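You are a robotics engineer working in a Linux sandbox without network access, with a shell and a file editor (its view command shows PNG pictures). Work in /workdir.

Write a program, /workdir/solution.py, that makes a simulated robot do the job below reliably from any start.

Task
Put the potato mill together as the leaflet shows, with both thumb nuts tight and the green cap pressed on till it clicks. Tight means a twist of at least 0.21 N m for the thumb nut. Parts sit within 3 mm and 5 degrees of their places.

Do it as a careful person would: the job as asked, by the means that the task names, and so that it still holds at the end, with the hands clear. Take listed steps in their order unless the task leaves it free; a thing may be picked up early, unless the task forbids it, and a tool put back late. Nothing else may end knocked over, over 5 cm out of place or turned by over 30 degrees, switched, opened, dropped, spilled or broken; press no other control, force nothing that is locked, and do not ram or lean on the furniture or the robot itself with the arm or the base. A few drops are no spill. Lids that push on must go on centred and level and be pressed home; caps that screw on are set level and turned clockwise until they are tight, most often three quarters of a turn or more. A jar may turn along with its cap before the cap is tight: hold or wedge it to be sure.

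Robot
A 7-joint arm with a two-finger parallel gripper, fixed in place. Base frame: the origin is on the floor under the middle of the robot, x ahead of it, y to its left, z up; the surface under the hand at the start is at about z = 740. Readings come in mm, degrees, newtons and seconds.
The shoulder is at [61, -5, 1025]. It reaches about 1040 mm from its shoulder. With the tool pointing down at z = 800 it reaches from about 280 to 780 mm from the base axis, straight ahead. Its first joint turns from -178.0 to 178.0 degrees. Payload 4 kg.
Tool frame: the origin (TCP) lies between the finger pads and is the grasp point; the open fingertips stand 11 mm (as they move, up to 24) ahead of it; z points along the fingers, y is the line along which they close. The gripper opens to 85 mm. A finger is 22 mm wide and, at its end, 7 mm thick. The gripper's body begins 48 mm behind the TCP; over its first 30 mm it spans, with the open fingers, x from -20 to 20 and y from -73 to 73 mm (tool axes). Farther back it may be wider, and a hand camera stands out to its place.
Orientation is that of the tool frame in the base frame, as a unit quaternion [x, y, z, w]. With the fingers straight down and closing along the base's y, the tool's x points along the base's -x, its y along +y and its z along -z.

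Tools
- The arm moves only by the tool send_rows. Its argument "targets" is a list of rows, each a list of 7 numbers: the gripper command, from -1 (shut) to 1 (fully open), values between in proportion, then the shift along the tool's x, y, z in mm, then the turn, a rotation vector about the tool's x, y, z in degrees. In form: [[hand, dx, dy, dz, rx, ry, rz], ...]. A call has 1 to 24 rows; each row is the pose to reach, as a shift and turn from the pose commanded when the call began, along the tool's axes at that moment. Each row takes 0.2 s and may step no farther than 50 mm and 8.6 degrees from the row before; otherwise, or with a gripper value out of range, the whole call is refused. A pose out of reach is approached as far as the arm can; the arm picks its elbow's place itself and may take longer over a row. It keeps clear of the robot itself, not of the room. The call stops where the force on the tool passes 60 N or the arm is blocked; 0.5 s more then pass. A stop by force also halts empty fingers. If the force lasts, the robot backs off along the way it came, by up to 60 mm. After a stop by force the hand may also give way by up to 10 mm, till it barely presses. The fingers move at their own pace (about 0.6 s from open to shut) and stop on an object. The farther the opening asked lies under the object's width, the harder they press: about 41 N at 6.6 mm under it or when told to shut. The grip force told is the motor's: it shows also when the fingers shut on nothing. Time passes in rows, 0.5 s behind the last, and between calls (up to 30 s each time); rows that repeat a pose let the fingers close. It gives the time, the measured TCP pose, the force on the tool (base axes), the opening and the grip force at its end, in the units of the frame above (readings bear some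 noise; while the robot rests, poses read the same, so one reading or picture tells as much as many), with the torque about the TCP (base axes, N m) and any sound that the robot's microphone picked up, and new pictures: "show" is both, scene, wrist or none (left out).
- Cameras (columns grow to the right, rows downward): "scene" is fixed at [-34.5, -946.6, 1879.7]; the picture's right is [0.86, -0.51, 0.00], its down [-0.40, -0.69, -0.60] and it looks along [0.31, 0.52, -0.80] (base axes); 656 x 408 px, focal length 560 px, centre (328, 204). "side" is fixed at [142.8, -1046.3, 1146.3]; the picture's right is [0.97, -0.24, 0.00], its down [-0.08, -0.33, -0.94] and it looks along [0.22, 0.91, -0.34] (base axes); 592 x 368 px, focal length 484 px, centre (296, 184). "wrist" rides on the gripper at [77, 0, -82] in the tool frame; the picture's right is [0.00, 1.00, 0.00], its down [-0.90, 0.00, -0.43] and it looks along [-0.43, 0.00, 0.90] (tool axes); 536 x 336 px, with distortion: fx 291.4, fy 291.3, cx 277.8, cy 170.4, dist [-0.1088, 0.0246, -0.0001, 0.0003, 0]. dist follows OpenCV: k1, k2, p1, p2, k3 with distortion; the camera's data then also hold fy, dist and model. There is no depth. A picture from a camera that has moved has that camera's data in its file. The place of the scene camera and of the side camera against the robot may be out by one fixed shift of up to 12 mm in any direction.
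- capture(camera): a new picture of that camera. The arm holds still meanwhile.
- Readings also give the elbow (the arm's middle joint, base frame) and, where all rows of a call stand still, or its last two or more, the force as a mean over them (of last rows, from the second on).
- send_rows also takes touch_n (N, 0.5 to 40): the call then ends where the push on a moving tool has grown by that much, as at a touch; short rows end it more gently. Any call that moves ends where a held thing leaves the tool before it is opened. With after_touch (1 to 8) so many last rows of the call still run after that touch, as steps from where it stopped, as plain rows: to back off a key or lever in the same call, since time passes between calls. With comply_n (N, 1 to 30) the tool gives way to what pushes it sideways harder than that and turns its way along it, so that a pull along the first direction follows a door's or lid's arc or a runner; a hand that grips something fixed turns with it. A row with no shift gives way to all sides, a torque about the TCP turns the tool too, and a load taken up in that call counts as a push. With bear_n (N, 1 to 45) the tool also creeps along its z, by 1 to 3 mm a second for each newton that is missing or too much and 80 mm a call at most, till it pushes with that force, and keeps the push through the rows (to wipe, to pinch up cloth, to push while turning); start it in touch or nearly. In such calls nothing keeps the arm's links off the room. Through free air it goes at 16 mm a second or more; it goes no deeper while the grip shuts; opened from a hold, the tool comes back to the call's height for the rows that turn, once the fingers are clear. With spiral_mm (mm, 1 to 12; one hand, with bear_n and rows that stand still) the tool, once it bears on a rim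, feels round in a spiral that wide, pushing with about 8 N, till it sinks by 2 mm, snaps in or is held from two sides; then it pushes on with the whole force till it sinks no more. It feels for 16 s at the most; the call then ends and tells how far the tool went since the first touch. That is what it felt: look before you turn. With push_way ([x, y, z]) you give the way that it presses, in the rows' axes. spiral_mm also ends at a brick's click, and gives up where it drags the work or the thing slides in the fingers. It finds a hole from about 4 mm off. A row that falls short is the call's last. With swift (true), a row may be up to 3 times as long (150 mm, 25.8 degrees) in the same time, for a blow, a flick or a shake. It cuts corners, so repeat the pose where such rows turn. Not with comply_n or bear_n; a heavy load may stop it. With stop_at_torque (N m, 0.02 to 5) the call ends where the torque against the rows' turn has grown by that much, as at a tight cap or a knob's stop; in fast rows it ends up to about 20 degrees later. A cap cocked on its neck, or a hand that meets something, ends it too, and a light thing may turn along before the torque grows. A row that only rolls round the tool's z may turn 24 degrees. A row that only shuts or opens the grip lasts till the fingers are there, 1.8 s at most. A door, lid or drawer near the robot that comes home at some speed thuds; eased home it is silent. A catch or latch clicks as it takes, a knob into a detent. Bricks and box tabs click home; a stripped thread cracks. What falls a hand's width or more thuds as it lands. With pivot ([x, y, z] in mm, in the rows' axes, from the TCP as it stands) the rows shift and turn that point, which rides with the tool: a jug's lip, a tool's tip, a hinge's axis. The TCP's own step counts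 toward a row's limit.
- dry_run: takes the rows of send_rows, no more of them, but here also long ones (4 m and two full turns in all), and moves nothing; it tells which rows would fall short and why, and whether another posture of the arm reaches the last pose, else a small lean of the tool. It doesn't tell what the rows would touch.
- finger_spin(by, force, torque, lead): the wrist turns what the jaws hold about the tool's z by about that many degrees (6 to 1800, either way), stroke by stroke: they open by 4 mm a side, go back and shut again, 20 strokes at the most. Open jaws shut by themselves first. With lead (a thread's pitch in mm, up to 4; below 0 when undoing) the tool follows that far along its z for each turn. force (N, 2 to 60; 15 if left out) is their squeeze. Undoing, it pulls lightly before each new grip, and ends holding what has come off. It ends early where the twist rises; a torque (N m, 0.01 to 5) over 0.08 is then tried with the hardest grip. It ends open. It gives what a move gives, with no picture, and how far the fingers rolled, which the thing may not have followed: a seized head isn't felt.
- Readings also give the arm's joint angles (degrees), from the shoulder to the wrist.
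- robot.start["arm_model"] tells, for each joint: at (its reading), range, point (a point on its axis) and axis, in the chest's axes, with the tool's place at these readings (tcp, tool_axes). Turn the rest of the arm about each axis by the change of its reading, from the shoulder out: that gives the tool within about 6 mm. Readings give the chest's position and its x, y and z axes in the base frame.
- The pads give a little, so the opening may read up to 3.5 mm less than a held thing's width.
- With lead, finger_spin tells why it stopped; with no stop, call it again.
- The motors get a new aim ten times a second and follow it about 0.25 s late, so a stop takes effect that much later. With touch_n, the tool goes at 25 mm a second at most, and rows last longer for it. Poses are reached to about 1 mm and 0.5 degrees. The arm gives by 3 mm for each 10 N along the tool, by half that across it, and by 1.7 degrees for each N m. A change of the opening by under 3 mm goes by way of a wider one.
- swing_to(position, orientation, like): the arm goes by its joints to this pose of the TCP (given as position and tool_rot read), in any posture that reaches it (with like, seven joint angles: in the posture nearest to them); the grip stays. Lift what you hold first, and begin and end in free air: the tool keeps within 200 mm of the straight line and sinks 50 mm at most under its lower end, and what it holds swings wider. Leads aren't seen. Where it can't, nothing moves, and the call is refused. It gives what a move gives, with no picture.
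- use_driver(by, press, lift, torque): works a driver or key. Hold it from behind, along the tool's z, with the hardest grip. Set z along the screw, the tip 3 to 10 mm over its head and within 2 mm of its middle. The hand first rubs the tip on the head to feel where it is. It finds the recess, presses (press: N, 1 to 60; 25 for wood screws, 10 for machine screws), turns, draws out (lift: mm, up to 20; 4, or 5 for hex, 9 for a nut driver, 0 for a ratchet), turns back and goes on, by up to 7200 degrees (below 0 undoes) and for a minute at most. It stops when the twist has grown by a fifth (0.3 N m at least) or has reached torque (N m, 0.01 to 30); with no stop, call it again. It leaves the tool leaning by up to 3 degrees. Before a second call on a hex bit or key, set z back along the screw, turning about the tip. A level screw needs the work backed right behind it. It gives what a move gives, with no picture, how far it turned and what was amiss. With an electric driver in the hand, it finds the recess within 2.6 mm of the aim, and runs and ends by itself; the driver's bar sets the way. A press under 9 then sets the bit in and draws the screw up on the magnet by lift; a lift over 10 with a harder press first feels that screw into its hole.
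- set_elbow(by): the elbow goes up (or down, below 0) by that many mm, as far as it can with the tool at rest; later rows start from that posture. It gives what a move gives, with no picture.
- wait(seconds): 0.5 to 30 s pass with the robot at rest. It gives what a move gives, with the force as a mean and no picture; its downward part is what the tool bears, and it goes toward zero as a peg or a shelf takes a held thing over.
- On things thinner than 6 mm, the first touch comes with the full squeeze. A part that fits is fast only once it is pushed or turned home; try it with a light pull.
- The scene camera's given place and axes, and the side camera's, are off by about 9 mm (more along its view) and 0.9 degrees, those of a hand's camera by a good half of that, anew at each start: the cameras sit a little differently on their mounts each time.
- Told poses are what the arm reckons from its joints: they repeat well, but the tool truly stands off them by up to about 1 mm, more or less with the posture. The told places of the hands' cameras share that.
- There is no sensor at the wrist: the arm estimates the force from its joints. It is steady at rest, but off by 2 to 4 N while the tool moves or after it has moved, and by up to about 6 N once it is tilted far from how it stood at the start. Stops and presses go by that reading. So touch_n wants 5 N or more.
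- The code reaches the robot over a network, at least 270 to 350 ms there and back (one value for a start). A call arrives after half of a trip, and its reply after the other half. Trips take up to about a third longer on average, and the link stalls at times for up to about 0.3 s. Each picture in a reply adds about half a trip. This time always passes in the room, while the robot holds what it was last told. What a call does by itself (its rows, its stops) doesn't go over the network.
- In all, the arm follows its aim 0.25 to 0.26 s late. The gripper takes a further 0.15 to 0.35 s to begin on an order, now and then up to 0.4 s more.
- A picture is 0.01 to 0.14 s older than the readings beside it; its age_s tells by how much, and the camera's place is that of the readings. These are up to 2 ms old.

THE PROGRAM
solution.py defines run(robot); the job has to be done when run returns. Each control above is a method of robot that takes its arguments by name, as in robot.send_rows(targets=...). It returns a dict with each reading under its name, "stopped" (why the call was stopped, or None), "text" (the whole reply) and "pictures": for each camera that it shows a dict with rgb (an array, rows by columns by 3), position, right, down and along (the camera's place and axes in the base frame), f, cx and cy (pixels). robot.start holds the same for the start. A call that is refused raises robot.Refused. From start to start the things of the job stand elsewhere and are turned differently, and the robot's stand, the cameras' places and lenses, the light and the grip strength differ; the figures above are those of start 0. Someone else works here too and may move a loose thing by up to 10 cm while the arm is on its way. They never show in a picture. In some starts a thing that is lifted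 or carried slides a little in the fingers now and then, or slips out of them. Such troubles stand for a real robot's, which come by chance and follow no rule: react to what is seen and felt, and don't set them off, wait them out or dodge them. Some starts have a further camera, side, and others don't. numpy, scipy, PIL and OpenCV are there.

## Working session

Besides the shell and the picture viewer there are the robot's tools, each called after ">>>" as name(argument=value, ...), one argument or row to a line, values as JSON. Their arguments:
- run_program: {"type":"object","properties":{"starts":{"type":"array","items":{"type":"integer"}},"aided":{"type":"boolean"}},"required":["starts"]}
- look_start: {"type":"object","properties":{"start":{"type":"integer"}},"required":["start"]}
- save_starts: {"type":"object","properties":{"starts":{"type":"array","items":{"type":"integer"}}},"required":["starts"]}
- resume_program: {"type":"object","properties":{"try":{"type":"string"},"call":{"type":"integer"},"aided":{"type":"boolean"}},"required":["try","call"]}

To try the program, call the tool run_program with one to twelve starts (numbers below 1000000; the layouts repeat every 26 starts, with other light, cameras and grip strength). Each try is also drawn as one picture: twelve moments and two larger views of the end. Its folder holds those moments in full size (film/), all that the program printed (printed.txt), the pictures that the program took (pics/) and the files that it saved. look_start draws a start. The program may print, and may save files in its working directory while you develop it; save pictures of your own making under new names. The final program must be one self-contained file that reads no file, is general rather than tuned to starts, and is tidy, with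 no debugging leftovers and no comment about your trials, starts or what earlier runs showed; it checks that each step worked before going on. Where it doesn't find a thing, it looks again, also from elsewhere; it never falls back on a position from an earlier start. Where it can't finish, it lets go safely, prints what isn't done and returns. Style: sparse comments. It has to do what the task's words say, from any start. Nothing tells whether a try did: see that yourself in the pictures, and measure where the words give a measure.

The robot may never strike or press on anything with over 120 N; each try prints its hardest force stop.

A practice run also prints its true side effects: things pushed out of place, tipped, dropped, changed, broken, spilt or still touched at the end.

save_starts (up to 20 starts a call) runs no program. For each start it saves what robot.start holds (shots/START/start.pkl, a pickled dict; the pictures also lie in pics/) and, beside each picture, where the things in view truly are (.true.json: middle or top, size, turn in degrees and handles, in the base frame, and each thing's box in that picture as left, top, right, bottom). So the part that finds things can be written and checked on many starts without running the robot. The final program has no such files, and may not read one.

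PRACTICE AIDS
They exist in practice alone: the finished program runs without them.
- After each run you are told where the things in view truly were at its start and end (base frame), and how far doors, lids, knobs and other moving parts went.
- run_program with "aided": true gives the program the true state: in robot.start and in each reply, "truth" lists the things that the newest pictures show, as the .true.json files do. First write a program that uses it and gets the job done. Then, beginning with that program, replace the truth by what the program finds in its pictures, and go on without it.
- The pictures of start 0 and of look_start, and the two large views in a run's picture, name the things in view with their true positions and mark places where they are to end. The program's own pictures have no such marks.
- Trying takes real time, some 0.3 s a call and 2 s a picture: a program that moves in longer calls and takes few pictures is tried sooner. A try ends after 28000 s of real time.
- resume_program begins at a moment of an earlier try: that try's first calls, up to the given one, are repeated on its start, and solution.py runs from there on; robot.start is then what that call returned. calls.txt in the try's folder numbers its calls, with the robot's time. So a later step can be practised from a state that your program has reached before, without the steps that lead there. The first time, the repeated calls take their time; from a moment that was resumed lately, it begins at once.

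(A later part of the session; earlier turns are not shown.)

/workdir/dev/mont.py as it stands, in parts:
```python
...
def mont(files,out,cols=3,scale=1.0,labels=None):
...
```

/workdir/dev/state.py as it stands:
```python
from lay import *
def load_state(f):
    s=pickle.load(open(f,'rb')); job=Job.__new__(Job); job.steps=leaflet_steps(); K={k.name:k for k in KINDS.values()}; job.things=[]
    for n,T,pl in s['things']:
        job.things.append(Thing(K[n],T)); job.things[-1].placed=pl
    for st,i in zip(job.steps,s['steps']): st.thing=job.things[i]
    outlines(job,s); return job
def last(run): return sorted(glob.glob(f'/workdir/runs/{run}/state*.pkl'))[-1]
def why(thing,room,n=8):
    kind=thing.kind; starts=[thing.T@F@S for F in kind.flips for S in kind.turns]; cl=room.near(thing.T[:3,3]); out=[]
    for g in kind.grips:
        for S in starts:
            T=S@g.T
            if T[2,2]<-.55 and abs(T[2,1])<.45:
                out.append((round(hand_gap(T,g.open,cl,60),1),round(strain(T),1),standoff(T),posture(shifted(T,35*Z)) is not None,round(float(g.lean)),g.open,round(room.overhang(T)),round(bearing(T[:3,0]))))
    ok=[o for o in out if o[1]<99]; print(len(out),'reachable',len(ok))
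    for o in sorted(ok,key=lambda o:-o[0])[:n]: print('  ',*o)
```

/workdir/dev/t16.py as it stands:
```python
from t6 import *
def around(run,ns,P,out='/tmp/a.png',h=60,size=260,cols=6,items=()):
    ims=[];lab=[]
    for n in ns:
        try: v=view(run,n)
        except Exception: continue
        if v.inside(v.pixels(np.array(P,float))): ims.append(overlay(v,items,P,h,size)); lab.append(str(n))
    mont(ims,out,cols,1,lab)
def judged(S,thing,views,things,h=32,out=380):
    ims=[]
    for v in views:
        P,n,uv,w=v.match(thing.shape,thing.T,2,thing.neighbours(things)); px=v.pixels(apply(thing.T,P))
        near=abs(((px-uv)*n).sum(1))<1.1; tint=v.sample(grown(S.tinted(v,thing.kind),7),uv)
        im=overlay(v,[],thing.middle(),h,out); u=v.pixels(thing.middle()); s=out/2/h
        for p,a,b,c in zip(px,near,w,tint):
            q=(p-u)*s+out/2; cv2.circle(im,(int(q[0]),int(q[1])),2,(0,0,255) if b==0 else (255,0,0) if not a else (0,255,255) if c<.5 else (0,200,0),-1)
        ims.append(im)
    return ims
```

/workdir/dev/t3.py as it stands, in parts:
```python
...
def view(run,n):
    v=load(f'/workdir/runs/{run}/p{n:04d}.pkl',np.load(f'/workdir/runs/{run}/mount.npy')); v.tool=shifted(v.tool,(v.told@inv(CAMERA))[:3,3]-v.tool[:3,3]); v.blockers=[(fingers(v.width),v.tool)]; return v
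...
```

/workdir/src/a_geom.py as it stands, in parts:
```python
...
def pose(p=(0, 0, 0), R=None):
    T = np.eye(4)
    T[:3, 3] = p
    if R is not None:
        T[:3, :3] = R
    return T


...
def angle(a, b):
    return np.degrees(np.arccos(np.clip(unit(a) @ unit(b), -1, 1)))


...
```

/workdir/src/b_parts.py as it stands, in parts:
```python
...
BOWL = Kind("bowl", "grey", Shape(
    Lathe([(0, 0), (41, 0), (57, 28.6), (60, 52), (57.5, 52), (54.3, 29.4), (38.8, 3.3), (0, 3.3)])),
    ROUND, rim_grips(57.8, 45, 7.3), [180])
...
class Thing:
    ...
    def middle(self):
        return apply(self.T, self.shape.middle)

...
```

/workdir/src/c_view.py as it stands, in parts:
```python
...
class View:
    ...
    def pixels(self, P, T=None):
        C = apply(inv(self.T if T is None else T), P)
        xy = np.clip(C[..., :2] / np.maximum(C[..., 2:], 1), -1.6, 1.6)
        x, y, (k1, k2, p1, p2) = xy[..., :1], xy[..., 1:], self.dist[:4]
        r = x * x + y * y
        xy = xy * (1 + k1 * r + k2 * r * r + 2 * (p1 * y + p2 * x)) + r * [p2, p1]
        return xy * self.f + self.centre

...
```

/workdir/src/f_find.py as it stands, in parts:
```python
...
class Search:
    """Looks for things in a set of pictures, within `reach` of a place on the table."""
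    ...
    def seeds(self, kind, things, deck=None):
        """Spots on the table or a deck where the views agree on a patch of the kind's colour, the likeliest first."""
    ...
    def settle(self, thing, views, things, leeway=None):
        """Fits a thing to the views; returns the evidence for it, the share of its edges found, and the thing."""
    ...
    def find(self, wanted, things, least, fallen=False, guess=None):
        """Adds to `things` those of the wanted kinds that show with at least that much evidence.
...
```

```bash
cd /workdir; export OMP_NUM_THREADS=1 OPENBLAS_NUM_THREADS=1; cat dev/t6.py dev/lib.py dev/lay.py dev/data.py; cat > /tmp/x.py <<'E'
import sys; sys.path.insert(0,'/workdir/dev')
from t16 import *
from state import *
run='026_start23'
job=load_state(last(run)); things=[t for t in job.things if t.kind is not BOWL]
ims=[]
for ns in ((109,111,113),(116,118,120,122)):
    V=[view(run,n) for n in ns]; S=Search(V,np.array([-281,434,766.]),70)
    print('seeds',S.seeds(BOWL,things)[:5].round())
    e,s,t=S.settle(Thing(BOWL,pose([-280,434,740])),V,things); print(e,s,t.T[:3,3])
    for v in V: print(np.round([c[int(v.pixels(t.middle())[1]),int(v.pixels(t.middle())[0])] for c in S.colours[v]],2))
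    ims+=judged(S,t,V,things,110,380)
mont(ims,'/tmp/a.png',4,1)
E
python /tmp/x.py
```

```text
from t3 import *
import time,re
def state(run,n):
    f=[f for f in sorted(glob.glob(f'/workdir/runs/{run}/state*.pkl')) if int(f[-8:-4])<=n][-1]; s=pickle.load(open(f,'rb')); K={k.name:k for k in KINDS.values()}; out=[]
    for nm,T,pl in s['things']: out.append(Thing(K[nm],T)); out[-1].placed=pl
    return out
def case(run,n,kind,k=3):
    N=[int(f[-8:-4]) for f in sorted(glob.glob(f'/workdir/runs/{run}/p*.pkl')) if int(f[-8:-4])>=n][:k]; V=[view(run,i) for i in N]
    tr=[t for v in V for t in v.truth if KINDS.get(t['name']) is kind]; things=[t for t in state(run,n) if t.kind is not kind]
    return V,tr,things
def err(t,tr):
    m=apply(t.T,t.kind.height/2*Z) if t.kind is not CRANK else t.middle(); c=min(tr,key=lambda c:norm(c['centre']-m)); return (c['centre']-m).round(0).tolist(),c['tilt'],round(angle(t.T[:3,2],Z))
CASES=[('013_start15',82,BOWL),('013_start8',128,SIEVE),('013_start8',128,SPINDLE),('013_start8',195,SIEVE),('013_start8',195,SPINDLE),('013_start7',325,NUT),('013_start4',400,SPINDLE)]
if __name__=='__main__':
  for run,n,kind in CASES:
    V,tr,things=case(run,n,kind)
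    if not tr: print(run,'unseen'); continue
    S=Search(V,np.array(tr[0]['centre'])+[20,20,0],260); t0=time.time(); S.find([kind],list(things),7); t1=time.time()
    print(run,n,kind.name,tr[0]['centre'],round(t1-t0,1))
    for e,s,t in sorted(S.found,key=lambda f:-f[0])[:5]:
        t0=time.time(); a=S.askew(t,things); print('  ',round(e,1),round(s,2),err(t,tr),'->',round(a[0],1),round(a[1],2),err(a[2],tr),round(time.time()-t0,1))
import glob,pickle,sys,json
sys.path.insert(0,'/workdir/dev')
from mont import mont
SRC=''.join(open(f).read() for f in sorted(glob.glob('/workdir/src/*.py')))
exec(compile(SRC,'src','exec'))
def overlay(v,items,P=None,h=None,out=440,others=(),dots=True):
    rgb=getattr(v,'raw',v.rgb)
    if P is None: s=out/v.size[0]; M=np.array([[s,0,.5*s-.5],[0,s,.5*s-.5]]); sz=(out,int(v.size[1]*s))
    else:
        u=v.pixels(np.array(P,float)); s=out/(2*h); M=np.array([[s,0,out/2-u[0]*s],[0,s,out/2-u[1]*s]]); sz=(out,out)
    g=200/np.percentile(rgb,90)
    im=cv2.warpAffine(np.clip(rgb[:,:,::-1]*g,0,255).astype(np.uint8),M,sz,flags=cv2.INTER_CUBIC)
    for sh,T in items:
        Q,n=v.outline(sh,T,others)
        for q in v.pixels(apply(T,Q))@M[:,:2].T+M[:,2]:
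            cv2.circle(im,(int(q[0]*8),int(q[1]*8)),6,(0,255,0),-1,cv2.LINE_AA,3)
    return im
def log(*a): pass
def error(*a): return ''
def extra(*a): pass
import sys,time; sys.path.insert(0,'dev')
from lib import *
from s2 import truth
exec(open('/workdir/dev/world.py').read())
def log(*a): pass
def layout(s):
    T=truth(s)+(truth(s+26) if s<14 else [])
    for f in sorted(glob.glob(f'/workdir/runs/008_start{s}/p*.pkl')+glob.glob(f'/workdir/runs/012_start{s}/p00[0-2]*.pkl')): T+=pickle.load(open(f,'rb'))['truth'] or []
    W=things_of(T); base=[t for t in W if t.kind is BASE][0]
    if not any(t.kind is LEAFLET for t in W):
        ahead=s in (0,2,4,7,11,12); d=X if ahead else Y
        m=max((t.cloud()@d).max() for t in W if abs((t.middle()-base.middle())@np.cross(Z,d))<240)
        p=base.T[:3,3]+(m+12+96-base.T[:3,3]@d)*d; W.append(Thing(LEAFLET,pose(p,rz(-90*ahead))))
    return W
def topmap(W,c,h=200,out=400,extra=()):
    im=np.full((out,out,3),255,np.uint8); s=out/2/h
    col={'red':(0,0,220),'green':(0,160,0),'brass':(0,170,220),'cream':(120,200,230),'wood':(60,110,160),'black':(0,0,0),'grey':(140,140,140),'paper':(230,180,120)}
    def dot(P,cc):
        for p in P: cv2.circle(im,(int(out/2+s*(p[0]-c[0])),int(out/2-s*(p[1]-c[1]))),1,cc,-1)
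    dot(TRUNK,(255,0,255))
    for t in sorted(W,key=lambda t:-t.shape.radius): dot(t.cloud(),col[t.kind.tint])
    for P in extra: dot(P,(255,0,0))
    d=unit((SHOULDER-c)[:2]); cv2.arrowedLine(im,(out//2+int(150*d[0]),out//2-int(150*d[1])),(out//2+int(190*d[0]),out//2-int(190*d[1])),(255,0,255),2)
    return im
def outlines(job,s={}):
    job.surface=hull(s.get('surface',s.get('outline',np.vstack([t.cloud() for t in job.things if t.kind is not LEAFLET])))); job.followed=[]
    job.outline=hull(np.vstack([TRUNK,job.surface]+[t.cloud() for t in job.things]+[job.one(BASE).middle()+270*S[:3,0] for S in ROUND]))
from lib import *
exec(open('/workdir/dev/world.py').read())
def load(f,mount=None):
    d=pickle.load(open(f,'rb')); v=View(d['pic'],mount if 'dist' in d['pic'] else None); v.raw=np.asarray(d['pic']['rgb'],np.float32); o=d['o']
    v.tool=pose(o['position'],Rotation.from_quat(o['tool_rot']).as_matrix()); v.truth=d['truth']; v.width=o['gripper_width']; v.wrist='dist' in d['pic']
    if v.wrist: v.blockers=[(fingers(o['gripper_width']),v.tool)]
    return v
def survey_of(run,n=9):
    V=[load(f) for f in sorted(glob.glob(f'/workdir/runs/{run}/p*.pkl'))[:n+1]]
    W=things_of([t for v in V for t in v.truth or []])
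    return [v for v in V if v.wrist][:n],W
seeds [[-353.  410.  740.]
 [-257.  431.  740.]]
63.666666666666664 0.7338345864661654 [-279.99383595  434.84716962  740.        ]
[ 0.05 -0.    0.03]
[ 0.06 -0.01  0.04]
[ 0.04 -0.    0.04]
seeds [[-347.  419.  740.]]
48.95 0.7043363994743759 [-280.01417951  435.57115034  740.        ]
[-0.    0.    0.03]
[0.02 0.01 0.02]
[-0.07 -0.    0.03]
[ 0.07 -0.    0.03]
```

```bash
cd /workdir; export OMP_NUM_THREADS=1 OPENBLAS_NUM_THREADS=1; cat > /tmp/x.py <<'E'
import sys; sys.path.insert(0,'/workdir/dev')
from t16 import *
from state import *
run='026_start23'
job=load_state(last(run)); things=[t for t in job.things if t.kind is not BOWL]
ims=[]
V=[view(run,n) for n in (109,111,113)]; S=Search(V,np.array([-250,382,766.]),260)
print('seeds',S.seeds(BOWL,things)[:8].round())
S.find([BOWL],list(things),7,True)
for e,s,t in sorted(S.found,key=lambda f:-f[0])[:8]: print(round(e,1),round(s,2),t.middle().round(),round(angle(t.T[:3,2],Z)))
E
python /tmp/x.py
```

```text
seeds [[-360.  407.  740.]
 [ -45.  218.  740.]
 [-288.  641.  740.]
 [ -66.  518.  740.]]
14.4 0.5 [-289.  429.  794.] 152
0.0 0.44 [-240.  666.  766.] 180
-5.3 0.31 [-35. 173. 766.] 180
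-6.4 0.39 [-309.  420.  766.] 180
-10.3 0.23 [-15. 479. 766.] 180
-inf 0 [-35. 173. 766.] 180
-inf 0.41 [-217.  669.  776.] 153
```

```bash
cd /workdir; grep -v '^  #' runs/026_start17/log.txt | cut -c1-170 | sed -n '/===== sieve/,$p' | grep -v '^base now' | head -40; echo; for s in 20 5 12; do echo "== $s"; grep -v '^  #' runs/026_start$s/log.txt | cut -c1-170 | grep -v '^base now' | tail -14; done; echo == 16;  grep -v '^  #' runs/026_start16/log.txt | cut -c1-170 | sed -n '/===== sieve/,$p' | grep -v '^base now' | head -40
```

```text
===== sieve disc 223 518
plan [('sieve disc', 0, 3)] 0
pick sieve disc lean 0.0 cost 3.41 support 0.81 moved 1.09 TRUE-est [-1.1, 0.1, -0.5] c [318, 428, 749] yaw 2.0/-122 tilt 0/0.0
width 21.6 22
DROP sieve disc 3 6
TROUBLE it slipped out of the fingers
seated? [-0.15, 0.79, 0.35] 0.57
perched? 24.38 0.6 TRUE-est [198.7, -275.9, -81.8] c [373, 379, 749] yaw 48.0/-87 tilt 180/1.0
found sieve disc [53.03, 0.84] TRUE-est [10.6, -3.1, -0.5] c [373, 379, 749] yaw 48.0/0 tilt 180/0.0
found sieve disc [46.01, 0.78] TRUE-est [10.5, -2.2, -0.5] c [373, 379, 749] yaw 48.0/0 tilt 180/0.0
plan [('sieve disc', 0, 3)] 0
pick sieve disc lean 0.0 cost 3.41 support 0.43 moved 0.16 TRUE-est [10.6, -2.1, -0.5] c [373, 379, 749] yaw 48.0/-135 tilt 180/0.0
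TROUBLE it is not where it was
found sieve disc [54.47, 0.82] TRUE-est [9.7, -1.8, -0.5] c [373, 379, 749] yaw 48.0/0 tilt 180/0.0
found sieve disc [44.76, 0.77] TRUE-est [10.1, -1.6, -0.5] c [373, 379, 749] yaw 48.0/0 tilt 180/0.0
plan [('sieve disc', 0, 3)] 0
pick sieve disc lean 0.0 cost 3.41 support 0.49 moved 0.95 TRUE-est [10.9, -2.1, -0.5] c [373, 379, 749] yaw 48.0/-120 tilt 180/0.0
TROUBLE the fingers met something
found sieve disc [55.23, 0.82] 
found sieve disc [47.85, 0.79] 
plan [('sieve disc', 0, 3)] 0
pick sieve disc lean 0.0 cost 3.43 support 0.5 moved 0.81 
TROUBLE the fingers met something
found sieve disc [48.7, 0.8] TRUE-est [10.9, -3.2, -0.5] c [373, 379, 749] yaw 48.0/0 tilt 180/0.0
found sieve disc [44.4, 0.76] TRUE-est [10.6, -2.5, -0.5] c [373, 379, 749] yaw 48.0/0 tilt 180/0.0
plan [('sieve disc', 0, 3)] 0
pick sieve disc lean 0.0 cost 3.43 support 0.43 moved 0.37 TRUE-est [10.9, -2.2, -0.5] c [373, 379, 749] yaw 48.0/-105 tilt 180/0.0
TROUBLE it is not where it was
found sieve disc [50.12, 0.82] TRUE-est [11.0, -3.0, -0.5] c [373, 379, 749] yaw 48.0/0 tilt 180/0.0
found sieve disc [46.38, 0.78] TRUE-est [10.6, -2.3, -0.5] c [373, 379, 749] yaw 48.0/0 tilt 180/0.0
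plan [('sieve disc', 0, 3)] 0
pick sieve disc lean 0.0 cost 3.48 support 0.46 moved 0.76 TRUE-est [10.9, -1.6, -0.5] c [373, 379, 749] yaw 48.0/-165 tilt 180/0.0
TROUBLE the fingers met something
found sieve disc [49.82, 0.81] TRUE-est [11.1, -2.9, -0.5] c [373, 379, 749] yaw 48.0/0 tilt 180/0.0
found sieve disc [43.76, 0.76] TRUE-est [10.8, -2.2, -0.5] c [373, 379, 749] yaw 48.0/0 tilt 180/0.0
plan [('sieve disc', 0, 3)] 0
pick sieve disc lean 0.0 cost 3.49 support 0.41 moved 0.37 TRUE-est [11.1, -2.3, -0.5] c [373, 379, 749] yaw 48.0/-90 tilt 180/0.0
TROUBLE it is not where it was
found sieve disc [50.6, 0.82] TRUE-est [9.7, -2.8, -0.5] c [373, 379, 749] yaw 48.0/0 tilt 180/0.0
found sieve disc [48.99, 0.8] TRUE-est [10.2, -2.3, -0.5] c [373, 379, 749] yaw 48.0/0 tilt 180/0.0

== 20
mate [319, 308] [-0.18, 0.02, -0.27] [-0.02, 0.05, 0.01] 
down left 0.98 rise 84.0 [-0.12, 0.03] [0.8, -0.6, -0.2]
placed 0.81 [-0.56, 0.43, 0.0] TRUE-est [-1.6, 0.3, 1.6] c [195, 553, 844] yaw 9.0/-171 tilt 0/0.1
===== sieve disc 336 793
plan [('sieve disc', 0, 3)] 0
pick sieve disc lean 0.0 cost 3.2 support 0.78 moved 1.54 TRUE-est [-2.6, -0.3, -0.5] c [393, 317, 749] yaw 20.0/-137 tilt 0/0.0
width 20.5 22
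DROP sieve disc 7 10
TROUBLE it slipped out of the fingers
seated? [0.53, -0.43, 0.98] 0.82
===== spindle 356 831
found spindle [59.99, 0.74] TRUE-est [-2.2, -0.0, -0.2] c [513, 773, 749] yaw -165.0/-164 tilt 97/97.8
FAILED no grip was found for it 365 856
real 1668.98 cpu 224.36 sim 883.7
== 5
found bridge [97.47, 0.89] TRUE-est [-1.2, 0.6, 0.0] c [157, 427, 746] yaw -16.0/164 tilt 0/0.0
found bridge [133.09, 0.91] TRUE-est [-1.4, 1.1, 0.0] c [157, 427, 746] yaw -16.0/164 tilt 0/0.0
plan [('bridge', -12, 6)] 0
pick bridge lean -12.0 cost 5.97 support 0.93 moved 0.72 TRUE-est [-1.0, 1.7, 0.0] c [157, 427, 746] yaw -16.0/164 tilt 0/0.0
width 17.9 17
DROP bridge 3 6
TROUBLE it slipped out of the fingers
seated? [-0.41, 0.08, -0.26] 0.04
perched? -86.67 0.04 TRUE-est [24.4, 74.4, -111.1] c [173, 675, 746] yaw -1.0/-166 tilt 0/57.8
found bridge [97.55, 0.91] TRUE-est [-0.6, 1.3, 0.0] c [173, 675, 746] yaw -1.0/-1 tilt 0/0.0
found bridge [141.04, 0.92] TRUE-est [-1.3, 1.3, 0.0] c [173, 675, 746] yaw -1.0/-1 tilt 0/0.0
found bridge [139.49, 0.92] TRUE-est [-1.1, 1.2, 0.0] c [173, 675, 746] yaw -1.0/-1 tilt 0/0.0
FAILED no grip was found for it 348 761
real 1445.89 cpu 147.89 sim 776.9
== 12
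lead spindle [344.82, -201.55, 787.5] TRUE-est [178.2, 69.6, 60.5] c [523, -132, 848] yaw -165.0/38 tilt 85/0.0
lead spindle [390.18, -168.51, 749.21] TRUE-est [132.8, 36.5, 98.8] c [523, -132, 848] yaw -165.0/3 tilt 85/97.8
found thumb nut [22.7, 0.84] TRUE-est [2.1, -0.9, -0.5] c [242, -317, 747] yaw 140.0/0 tilt 0/0.0
found thumb nut [28.78, 0.84] TRUE-est [2.7, -1.2, -0.5] c [242, -317, 747] yaw 140.0/0 tilt 0/0.0
lead spindle [16.14, -362.07, 787.5] TRUE-est [506.9, 230.1, 60.5] c [523, -132, 848] yaw -165.0/114 tilt 85/0.0
lead spindle [415.31, 417.21, 749.21] TRUE-est [107.7, -549.2, 98.8] c [523, -132, 848] yaw -165.0/163 tilt 85/97.8
lead spindle [15.66, -281.55, 787.5] TRUE-est [507.3, 149.5, 60.5] c [523, -132, 848] yaw -165.0/119 tilt 85/0.0
seated? [0.06, -0.69, -0.47] 0.59
perched? 33.74 0.57 TRUE-est [6.1, 8.3, -20.7] c [523, -132, 848] yaw -165.0/32 tilt 85/0.8
lead spindle [20.86, -617.05, 787.5] TRUE-est [502.1, 485.0, 60.5] c [523, -132, 848] yaw -165.0/104 tilt 85/0.0
lead spindle [631.97, -431.7, 793.14] TRUE-est [-109.0, 299.7, 54.9] c [523, -132, 848] yaw -165.0/176 tilt 85/12.9
lead spindle [-10.88, -338.65, 749.21] TRUE-est [533.9, 206.6, 98.8] c [523, -132, 848] yaw -165.0/-100 tilt 85/97.8
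FAILED it was not found 322 907
real 2147.84 cpu 512.65 sim 917.0
== 16
===== sieve disc 135 321
plan [('sieve disc', 0, 5)] 0
TROUBLE the arm was stopped: stopped in row 1: the arm was blocked (arm near the robot's body); the commanded pose is now the measured one
found sieve disc [56.17, 0.85] TRUE-est [-0.9, 1.7, -0.5] c [70, 329, 749] yaw 94.0/0 tilt 0/0.0
found sieve disc [55.55, 0.85] TRUE-est [-0.6, 1.6, -0.5] c [70, 329, 749] yaw 94.0/0 tilt 0/0.0
plan [('sieve disc', 0, 5)] 0
pick sieve disc lean 0.0 cost 5.27 support 0.82 moved 0.91 TRUE-est [-1.5, 1.3, -0.5] c [70, 329, 749] yaw 94.0/-105 tilt 0/0.0
width 0.0 22
TROUBLE the grip missed it
found sieve disc [63.6, 0.88] TRUE-est [-0.8, 1.0, -0.5] c [2, 340, 749] yaw 93.0/0 tilt 0/0.0
found sieve disc [56.65, 0.84] TRUE-est [-1.0, 1.1, -0.5] c [2, 340, 749] yaw 93.0/0 tilt 0/0.0
plan [('sieve disc', 0, 5)] 0
pick sieve disc lean 0.0 cost 4.84 support 0.75 moved 0.86 TRUE-est [-1.5, 0.4, -0.5] c [2, 340, 749] yaw 93.0/-75 tilt 0/0.0
width 21.7 22
in hand 0.79 0.79 shift [-0.31, 0.61, 0.3] turn [-0.01, 0.12, 0.0] TRUE-est [-1.6, 0.5, 0.3] c [115, 543, 932] yaw 78.0/-91 tilt 0/0.1
mate [217, 205] [0.43, -0.63, 1.09] [0.05, -0.03, -0.08] TRUE-est [-1.4, 0.9, 0.2] c [115, 543, 821] yaw -1.0/-1 tilt 0/0.1
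in hand 0.81 0.81 shift [-0.03, 0.06, -0.03] turn [-0.02, 0.02, -0.0] TRUE-est [-1.7, 0.9, 0.3] c [115, 542, 851] yaw 78.0/-91 tilt 0/0.3
mate [379, 366] [0.15, -0.13, -0.0] [0.0, -0.02, 0.0] TRUE-est [-1.6, 1.0, 0.2] c [115, 543, 821] yaw -1.0/-1 tilt 0/0.1
down left -0.01 rise 8 [-0.1, 0.34] [0.9, -0.8, 0.1]
placed 0.79 [-0.18, 0.45, 0.0] TRUE-est [-1.3, 0.4, -0.3] c [115, 543, 831] yaw 77.0/-91 tilt 0/0.1
===== spindle 206 460
plan [('spindle', 0, 0)] 0
pick spindle lean 0.0 cost 0.0 support 0.86 moved 1.74 TRUE-est [-1.4, 1.2, 0.5] c [443, 428, 788] yaw -29.0/151 tilt 0/0.0
width 11.5 12
TROUBLE it slipped out of the fingers
found spindle [47.63, 0.8] TRUE-est [-0.6, 1.5, -0.2] c [376, 406, 749] yaw -32.0/-31 tilt 97/97.8
found spindle [73.06, 0.8] TRUE-est [-1.2, 1.4, -0.2] c [376, 406, 749] yaw -32.0/-31 tilt 97/97.8
plan [('spindle', -51, 32), ('spindle', 0, 1)] 0
pick spindle lean -51 cost 32.2 support 0.77 moved 0.42 TRUE-est [-1.3, 1.8, -0.2] c [376, 406, 749] yaw -32.0/149 tilt 97/97.8
width 11.9 12
DROP spindle 7 10
TROUBLE it slipped out of the fingers
lead spindle [52.32, 594.42, 787.5] TRUE-est [111.7, -270.4, -778.5] c [164, 324, 9] yaw 159.0/152 tilt 97/0.0
lead spindle [-362.87, 341.87, 787.5] TRUE-est [526.9, -17.9, -778.5] c [164, 324, 9] yaw 159.0/145 tilt 97/0.0
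lead spindle [303.32, 108.81, 787.5] TRUE-est [-139.3, 215.2, -778.5] c [164, 324, 9] yaw 159.0/31 tilt 97/0.0
lead spindle [487.87, 41.87, 787.5] TRUE-est [-323.9, 282.1, -778.5] c [164, 324, 9] yaw 159.0/49 tilt 97/0.0
lead spindle [-367.59, 361.1, 749.21] TRUE-est [531.6, -37.1, -740.2] c [164, 324, 9] yaw 159.0/-103 tilt 97/97.8
lead spindle [520.44, 34.16, 749.21] TRUE-est [-356.4, 289.8, -740.2] c [164, 324, 9] yaw 159.0/-15 tilt 97/97.8
FAILED it was not found 369 1048
real 2272.92 cpu 535.48 sim 1080.0
```

```bash
cd /workdir; grep -H "out of reach, appr" runs/0[12]*/log.txt | grep -v 026_start19 | sed -E 's/F \[[^]]*\]//' | cut -c1-380 | head -30; grep -h '^  #' runs/02*/log.txt | sed -E 's/.* q \[[^]]*\] //' | sed -E 's/[0-9.]+/N/g' | cut -c1-130 | sort | uniq -c | sort -rn | head -40
```

```text
runs/013_start14/log.txt:  #368 send_rows {'n': 5, 'to': [0.0, -16.4, 0.4, -77.7, 0.0, 0.0, 0.0]} t 1168.0 p [84.1, 618.3, 991.3]  w 44.1 q [88, 64, -1, 11, 2, 117, 2]  out of reach, approached as far as the arm can: row 2 (row 2: joint 6 at its end (1 is at the shoulder); short by 19.0 mm and 0.0 degrees)
runs/013_start17/log.txt:  #309 send_rows {'n': 3, 'to': [-1.0, -9.6, -7.3, -25.2, -5.7, -6.4, -8.8]} t 625.6 p [198.3, 536.8, 999.4]  w 19.1 q [58, 62, -32, 26, 1, 118, -55]  out of reach, approached as far as the arm can: row 2 (row 2: joint 6 at its end (1 is at the shoulder); short by 4.0 mm and 2.0 degrees) | stops so far: 2
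runs/013_start17/log.txt:  #310 send_rows {'n': 2, 'to': [-1.0, 9.4, -3.5, 10.5, -1.6, -1.8, -2.5]} t 626.6 p [197.0, 537.7, 992.9]  w 19.1 q [58, 63, -32, 26, 1, 117, -54]  out of reach, approached as far as the arm can: row 1 (row 1: joint 6 at its end (1 is at the shoulder); short by 5.0 mm and 1.0 degrees) | stops so far: 2
runs/013_start17/log.txt:  #312 send_rows {'n': 6, 'to': [-1.0, -60.1, -0.2, -86.9, 0.0, 0.0, 0.0]} t 628.6 p [196.7, 536.2, 1000.5]  w 19.1 q [58, 63, -32, 25, 0, 118, -55]  out of reach, approached as far as the arm can: row 1 (row 1: joint 6 at its end (1 is at the shoulder); short by 15.0 mm and 0.0 degrees) | stops so far: 2
runs/013_start17/log.txt:  #342 send_rows {'n': 3, 'to': [-1.0, -11.1, -20.1, -45.7, -3.1, -11.4, -5.1]} t 696.1 p [180.0, 539.1, 1030.9]  w 19.5 q [64, 56, -12, 28, -14, 117, -53]  out of reach, approached as far as the arm can: row 2 (row 2: joint 6 at its end (1 is at the shoulder); short by 14.0 mm and 4.0 degrees) | stops so far: 2
runs/013_start17/log.txt:  #345 send_rows {'n': 6, 'to': [-1.0, -68.5, -0.3, -94.6, 0.0, 0.0, 0.0]} t 699.8 p [181.0, 548.2, 981.8]  w 19.5 q [60, 65, -29, 24, -2, 118, -54]  out of reach, approached as far as the arm can: row 1 (row 1: joint 6 at its end (1 is at the shoulder); short by 23.0 mm and 1.0 degrees) | stops so far: 2
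runs/013_start17/log.txt:  #353 send_rows {'n': 5, 'to': [-0.2, -50.6, 6.0, -54.5, 0.0, 0.0, 0.0]} t 714.6 p [284.2, 509.5, 991.4]  w 33.6 q [44, 67, -40, 24, 0, 118, -69]  out of reach, approached as far as the arm can: row 1 (row 1: joint 6 at its end (1 is at the shoulder); short by 4.0 mm and 0.0 degrees) | stops so far: 4, the hardest at 70 N
runs/013_start2/log.txt:  #200 send_rows {'n': 4, 'to': [-0.6, 0.0, 0.0, -20.0, 0.0, 0.0, 0.0]} t 453.5 p [379.8, 246.7, 774.8]  w 19.2 q [52, 80, 74, 137, -105, 117, 175]  out of reach, approached as far as the arm can: row 2 (row 2: joint 6, 7 at its end (1 is at the shoulder); short by 8.0 mm and 0.0 degrees)
runs/013_start2/log.txt:  #201 send_rows {'n': 4, 'to': [-0.6, 0.0, 0.0, -40.0, 0.0, 0.0, 0.0]} t 454.6 p [380.0, 242.7, 779.6]  w 19.2 q [51, 79, 75, 138, -104, 117, 176]  out of reach, approached as far as the arm can: row 1 (row 1: joint 6, 7 at its end (1 is at the shoulder); short by 8.0 mm and 0.0 degrees)
runs/013_start23/log.txt:  #400 send_rows {'n': 7, 'to': [0.0, 0.0, -0.0, -60.0, 0.0, 0.0, 0.0]} t 1223.3 p [143.1, 479.4, 940.6]  w 43.3 q [118, 78, 118, 90, -77, 118, -175]  out of reach, approached as far as the arm can: row 3 (row 3: joint 6, 7 at its end (1 is at the shoulder); short by 11.0 mm and 0.0 degrees)
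runs/013_start23/log.txt:  #402 send_rows {'n': 3, 'to': [0.0, -0.0, 0.4, -35.6, 0.0, 0.0, 0.0]} t 1225.8 p [143.8, 476.8, 964.0]  w 43.3 q [118, 74, 118, 88, -74, 118, -176]  out of reach, approached as far as the arm can: row 2 (row 2: joint 6, 7 at its end (1 is at the shoulder); short by 7.0 mm and 0.0 degrees)
runs/013_start23/log.txt:  #421 send_rows {'n': 7, 'to': [0.0, -0.0, 0.0, -60.0, 0.0, 0.0, 0.0]} t 1462.3 p [143.7, 479.7, 940.7]  w 43.3 q [117, 78, 119, 90, -77, 118, -176]  out of reach, approached as far as the arm can: row 3 (row 3: joint 6, 7 at its end (1 is at the shoulder); short by 10.0 mm and 0.0 degrees)
runs/013_start23/log.txt:  #423 send_rows {'n': 3, 'to': [0.0, -0.2, 0.5, -35.6, 0.0, 0.0, 0.0]} t 1464.7 p [144.0, 477.4, 964.0]  w 43.3 q [118, 74, 118, 88, -75, 117, -175]  out of reach, approached as far as the arm can: row 2 (row 2: joint 6, 7 at its end (1 is at the shoulder); short by 7.0 mm and 0.0 degrees)
runs/013_start4/log.txt:  #241 send_rows {'n': 22, 'to': [-1.0, -41.3, -152.6, -20.7, -0.1, 13.7, 162.9]} t 532.8 p [486.9, 226.7, 975.0]  w 0.0 q [38, 54, 67, 79, -68, 117, -176]  out of reach, approached as far as the arm can: row 19 (row 19: joint 6, 7 at its end (1 is at the shoulder); short by 3.0 mm and 3.0 degrees) | heard: thud, thud
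runs/013_start4/log.txt:  #244 send_rows {'n': 4, 'to': [-1.0, 51.4, 32.9, -67.5, 0.0, 0.0, 0.0]} t 535.8 p [485.1, 225.7, 979.3]  w 0.0 q [38, 53, 67, 79, -68, 117, -176]  out of reach, approached as far as the arm can: row 1 (row 1: joint 6, 7 at its end (1 is at the shoulder); short by 26.0 mm and 0.0 degrees)
runs/018_start22/log.txt:  #280 send_rows {'n': 4, 'to': [0.0, -0.0, -0.0, -40.0, 0.0, 0.0, 0.0]} t 537.9 p [122.1, 602.3, 985.7]  w 42.9 q [84, 63, -1, 14, 2, 117, 5]  out of reach, approached as far as the arm can: row 4 (row 4: joint 6 at its end (1 is at the shoulder); short by 5.0 mm and 0.0 degrees)
runs/018_start9/log.txt:  #535 send_rows {'n': 6, 'to': [-0.2, -16.4, -0.1, -78.4, 0.0, 0.0, 0.0]} t 1337.1 p [112.3, 613.5, 996.6]  w 34.0 q [85, 64, -1, 10, 1, 118, 0]  out of reach, approached as far as the arm can: row 2 (row 2: joint 6 at its end (1 is at the shoulder); short by 7.0 mm and 0.0 degrees)
runs/024_start28/log.txt:  #565 send_rows {'n': 8, 'to': [-1.0, 0.3, -0.1, -60.0, 0.0, 0.0, 0.0]} t 1439.4 p [562.4, 455.5, 1004.5]  w 0.0 q [43, 66, 57, 2, -56, 113, -4]  out of reach, approached as far as the arm can: row 8 (row 8: joint 4 at its end (1 is at the shoulder); short by 4.0 mm and 0.0 degrees) | heard: snap
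runs/024_start28/log.txt:  #567 send_rows {'n': 4, 'to': [-1.0, 0.3, 0.0, -46.7, 0.0, 0.0, 0.0]} t 1441.1 p [560.7, 454.9, 1012.3]  w 0.0 q [43, 65, 57, 2, -56, 114, -4]  out of reach, approached as far as the arm can: row 1 (row 1: joint 4 at its end (1 is at the shoulder); short by 9.0 mm and 0.0 degrees)
runs/024_start33/log.txt:  #419 send_rows {'n': 5, 'to': [-0.2, -13.0, -0.8, -59.5, 0.0, 0.0, 0.0]} t 924.5 p [560.7, 355.3, 996.8]  w 34.0 q [36, 63, 2, 11, 0, 118, 10]  out of reach, approached as far as the arm can: row 1 (row 1: joint 6 at its end (1 is at the shoulder); short by 9.0 mm and 0.0 degrees)
runs/024_start38/log.txt:  #307 send_rows {'n': 5, 'to': [-1.0, 7.0, 18.0, -6.6, -0.7, 0.6, 22.6]} t 591.7 p [261.5, -227.7, 967.6]  w 0.0 q [-32, -13, 26, 141, -16, 26, -12]  out of reach, approached as far as the arm can: row 4 (row 4: the arm would meet the robot's body; short by 5.0 mm and 5.0 degrees)
runs/024_start40/log.txt:  #447 send_rows {'n': 4, 'to': [-0.2, 0.0, 0.0, -40.0, 0.0, 0.0, 0.0]} t 1058.4 p [84.8, 616.3, 992.9]  w 34.6 q [88, 64, -1, 10, 1, 118, 1]  out of reach, approached as far as the arm can: row 4 (row 4: joint 6 at its end (1 is at the shoulder); short by 6.0 mm and 0.0 degrees)
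runs/024_start43/log.txt:  #521 send_rows {'n': 4, 'to': [-1.0, 0.4, -0.2, -43.8, 0.0, 0.0, 0.0]} t 1281.9 p [174.0, 655.8, 1030.7]  w 0.0 q [80, 63, 1, 3, -1, 113, -3]  out of reach, approached as far as the arm can: row 2 (row 2: joint 4 at its end (1 is at the shoulder); short by 6.0 mm and 0.0 degrees)
  16185  
   4196   #N capture wrist
    179 stopped in row N: the torque grew by the amount asked; the commanded pose is now the measured one 
    176  stops so far: N
    114  out of reach, approached as far as the arm can: row N (row N: joint N at its end (N is at the shoulder); short by N mm and N degr
     67   #N swing_to REFUSED it found no way there; nothing moved
     49 stopped in row N: the force on the tool changed by as much as was asked; the commanded pose now lies on the row's line, as far alo
     34  heard: thud
     31  out of reach, approached as far as the arm can: row N (row N: the arm would meet the robot's body; short by N mm and N degrees)
     22  heard: snap
     18 stopped in row N: the held thing left the tool; the commanded pose is now the measured one 
      6 stopped in row N: it sank and bears again, or is held from two sides; the commanded pose is now the measured one the tool went sin
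      4   #N send_rows REFUSED row N steps farther than a row can; nothing moved
      3  the tool went since the first touch: [N, -N, -N]
      2 the held thing left the tool; the commanded pose is now the measured one stopped: the held thing left the tool; the commanded pose
      2 the held thing left the tool; the commanded pose is now the measured one heard: thud, thud | stopped: the held thing left the tool
      2 stopped in row N: the held thing left the tool; the commanded pose is now the measured one heard: thud
      2 stopped in row N: the arm was blocked (arm near the robot's body); the commanded pose is now the measured one stops so far: N
      2  heard: thud | stops so far: N
      1 the held thing left the tool; the commanded pose is now the measured one heard: thud | stopped: the held thing left the tool; the 
      1 the arm was blocked (arm near the robot's body); the commanded pose is now the measured one stops so far: N | stopped: the arm was
      1 stopped in row N: the held thing left the tool; the commanded pose is now the measured one stops so far: N
      1  the tool went since the first touch: [-N, N, -N]
      1  the tool went since the first touch: [-N, -N, -N]
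      1  heard: thud, thud, thud
      1  heard: thud, thud
      1  heard: snap | stops so far: N
      1  heard: pop
```

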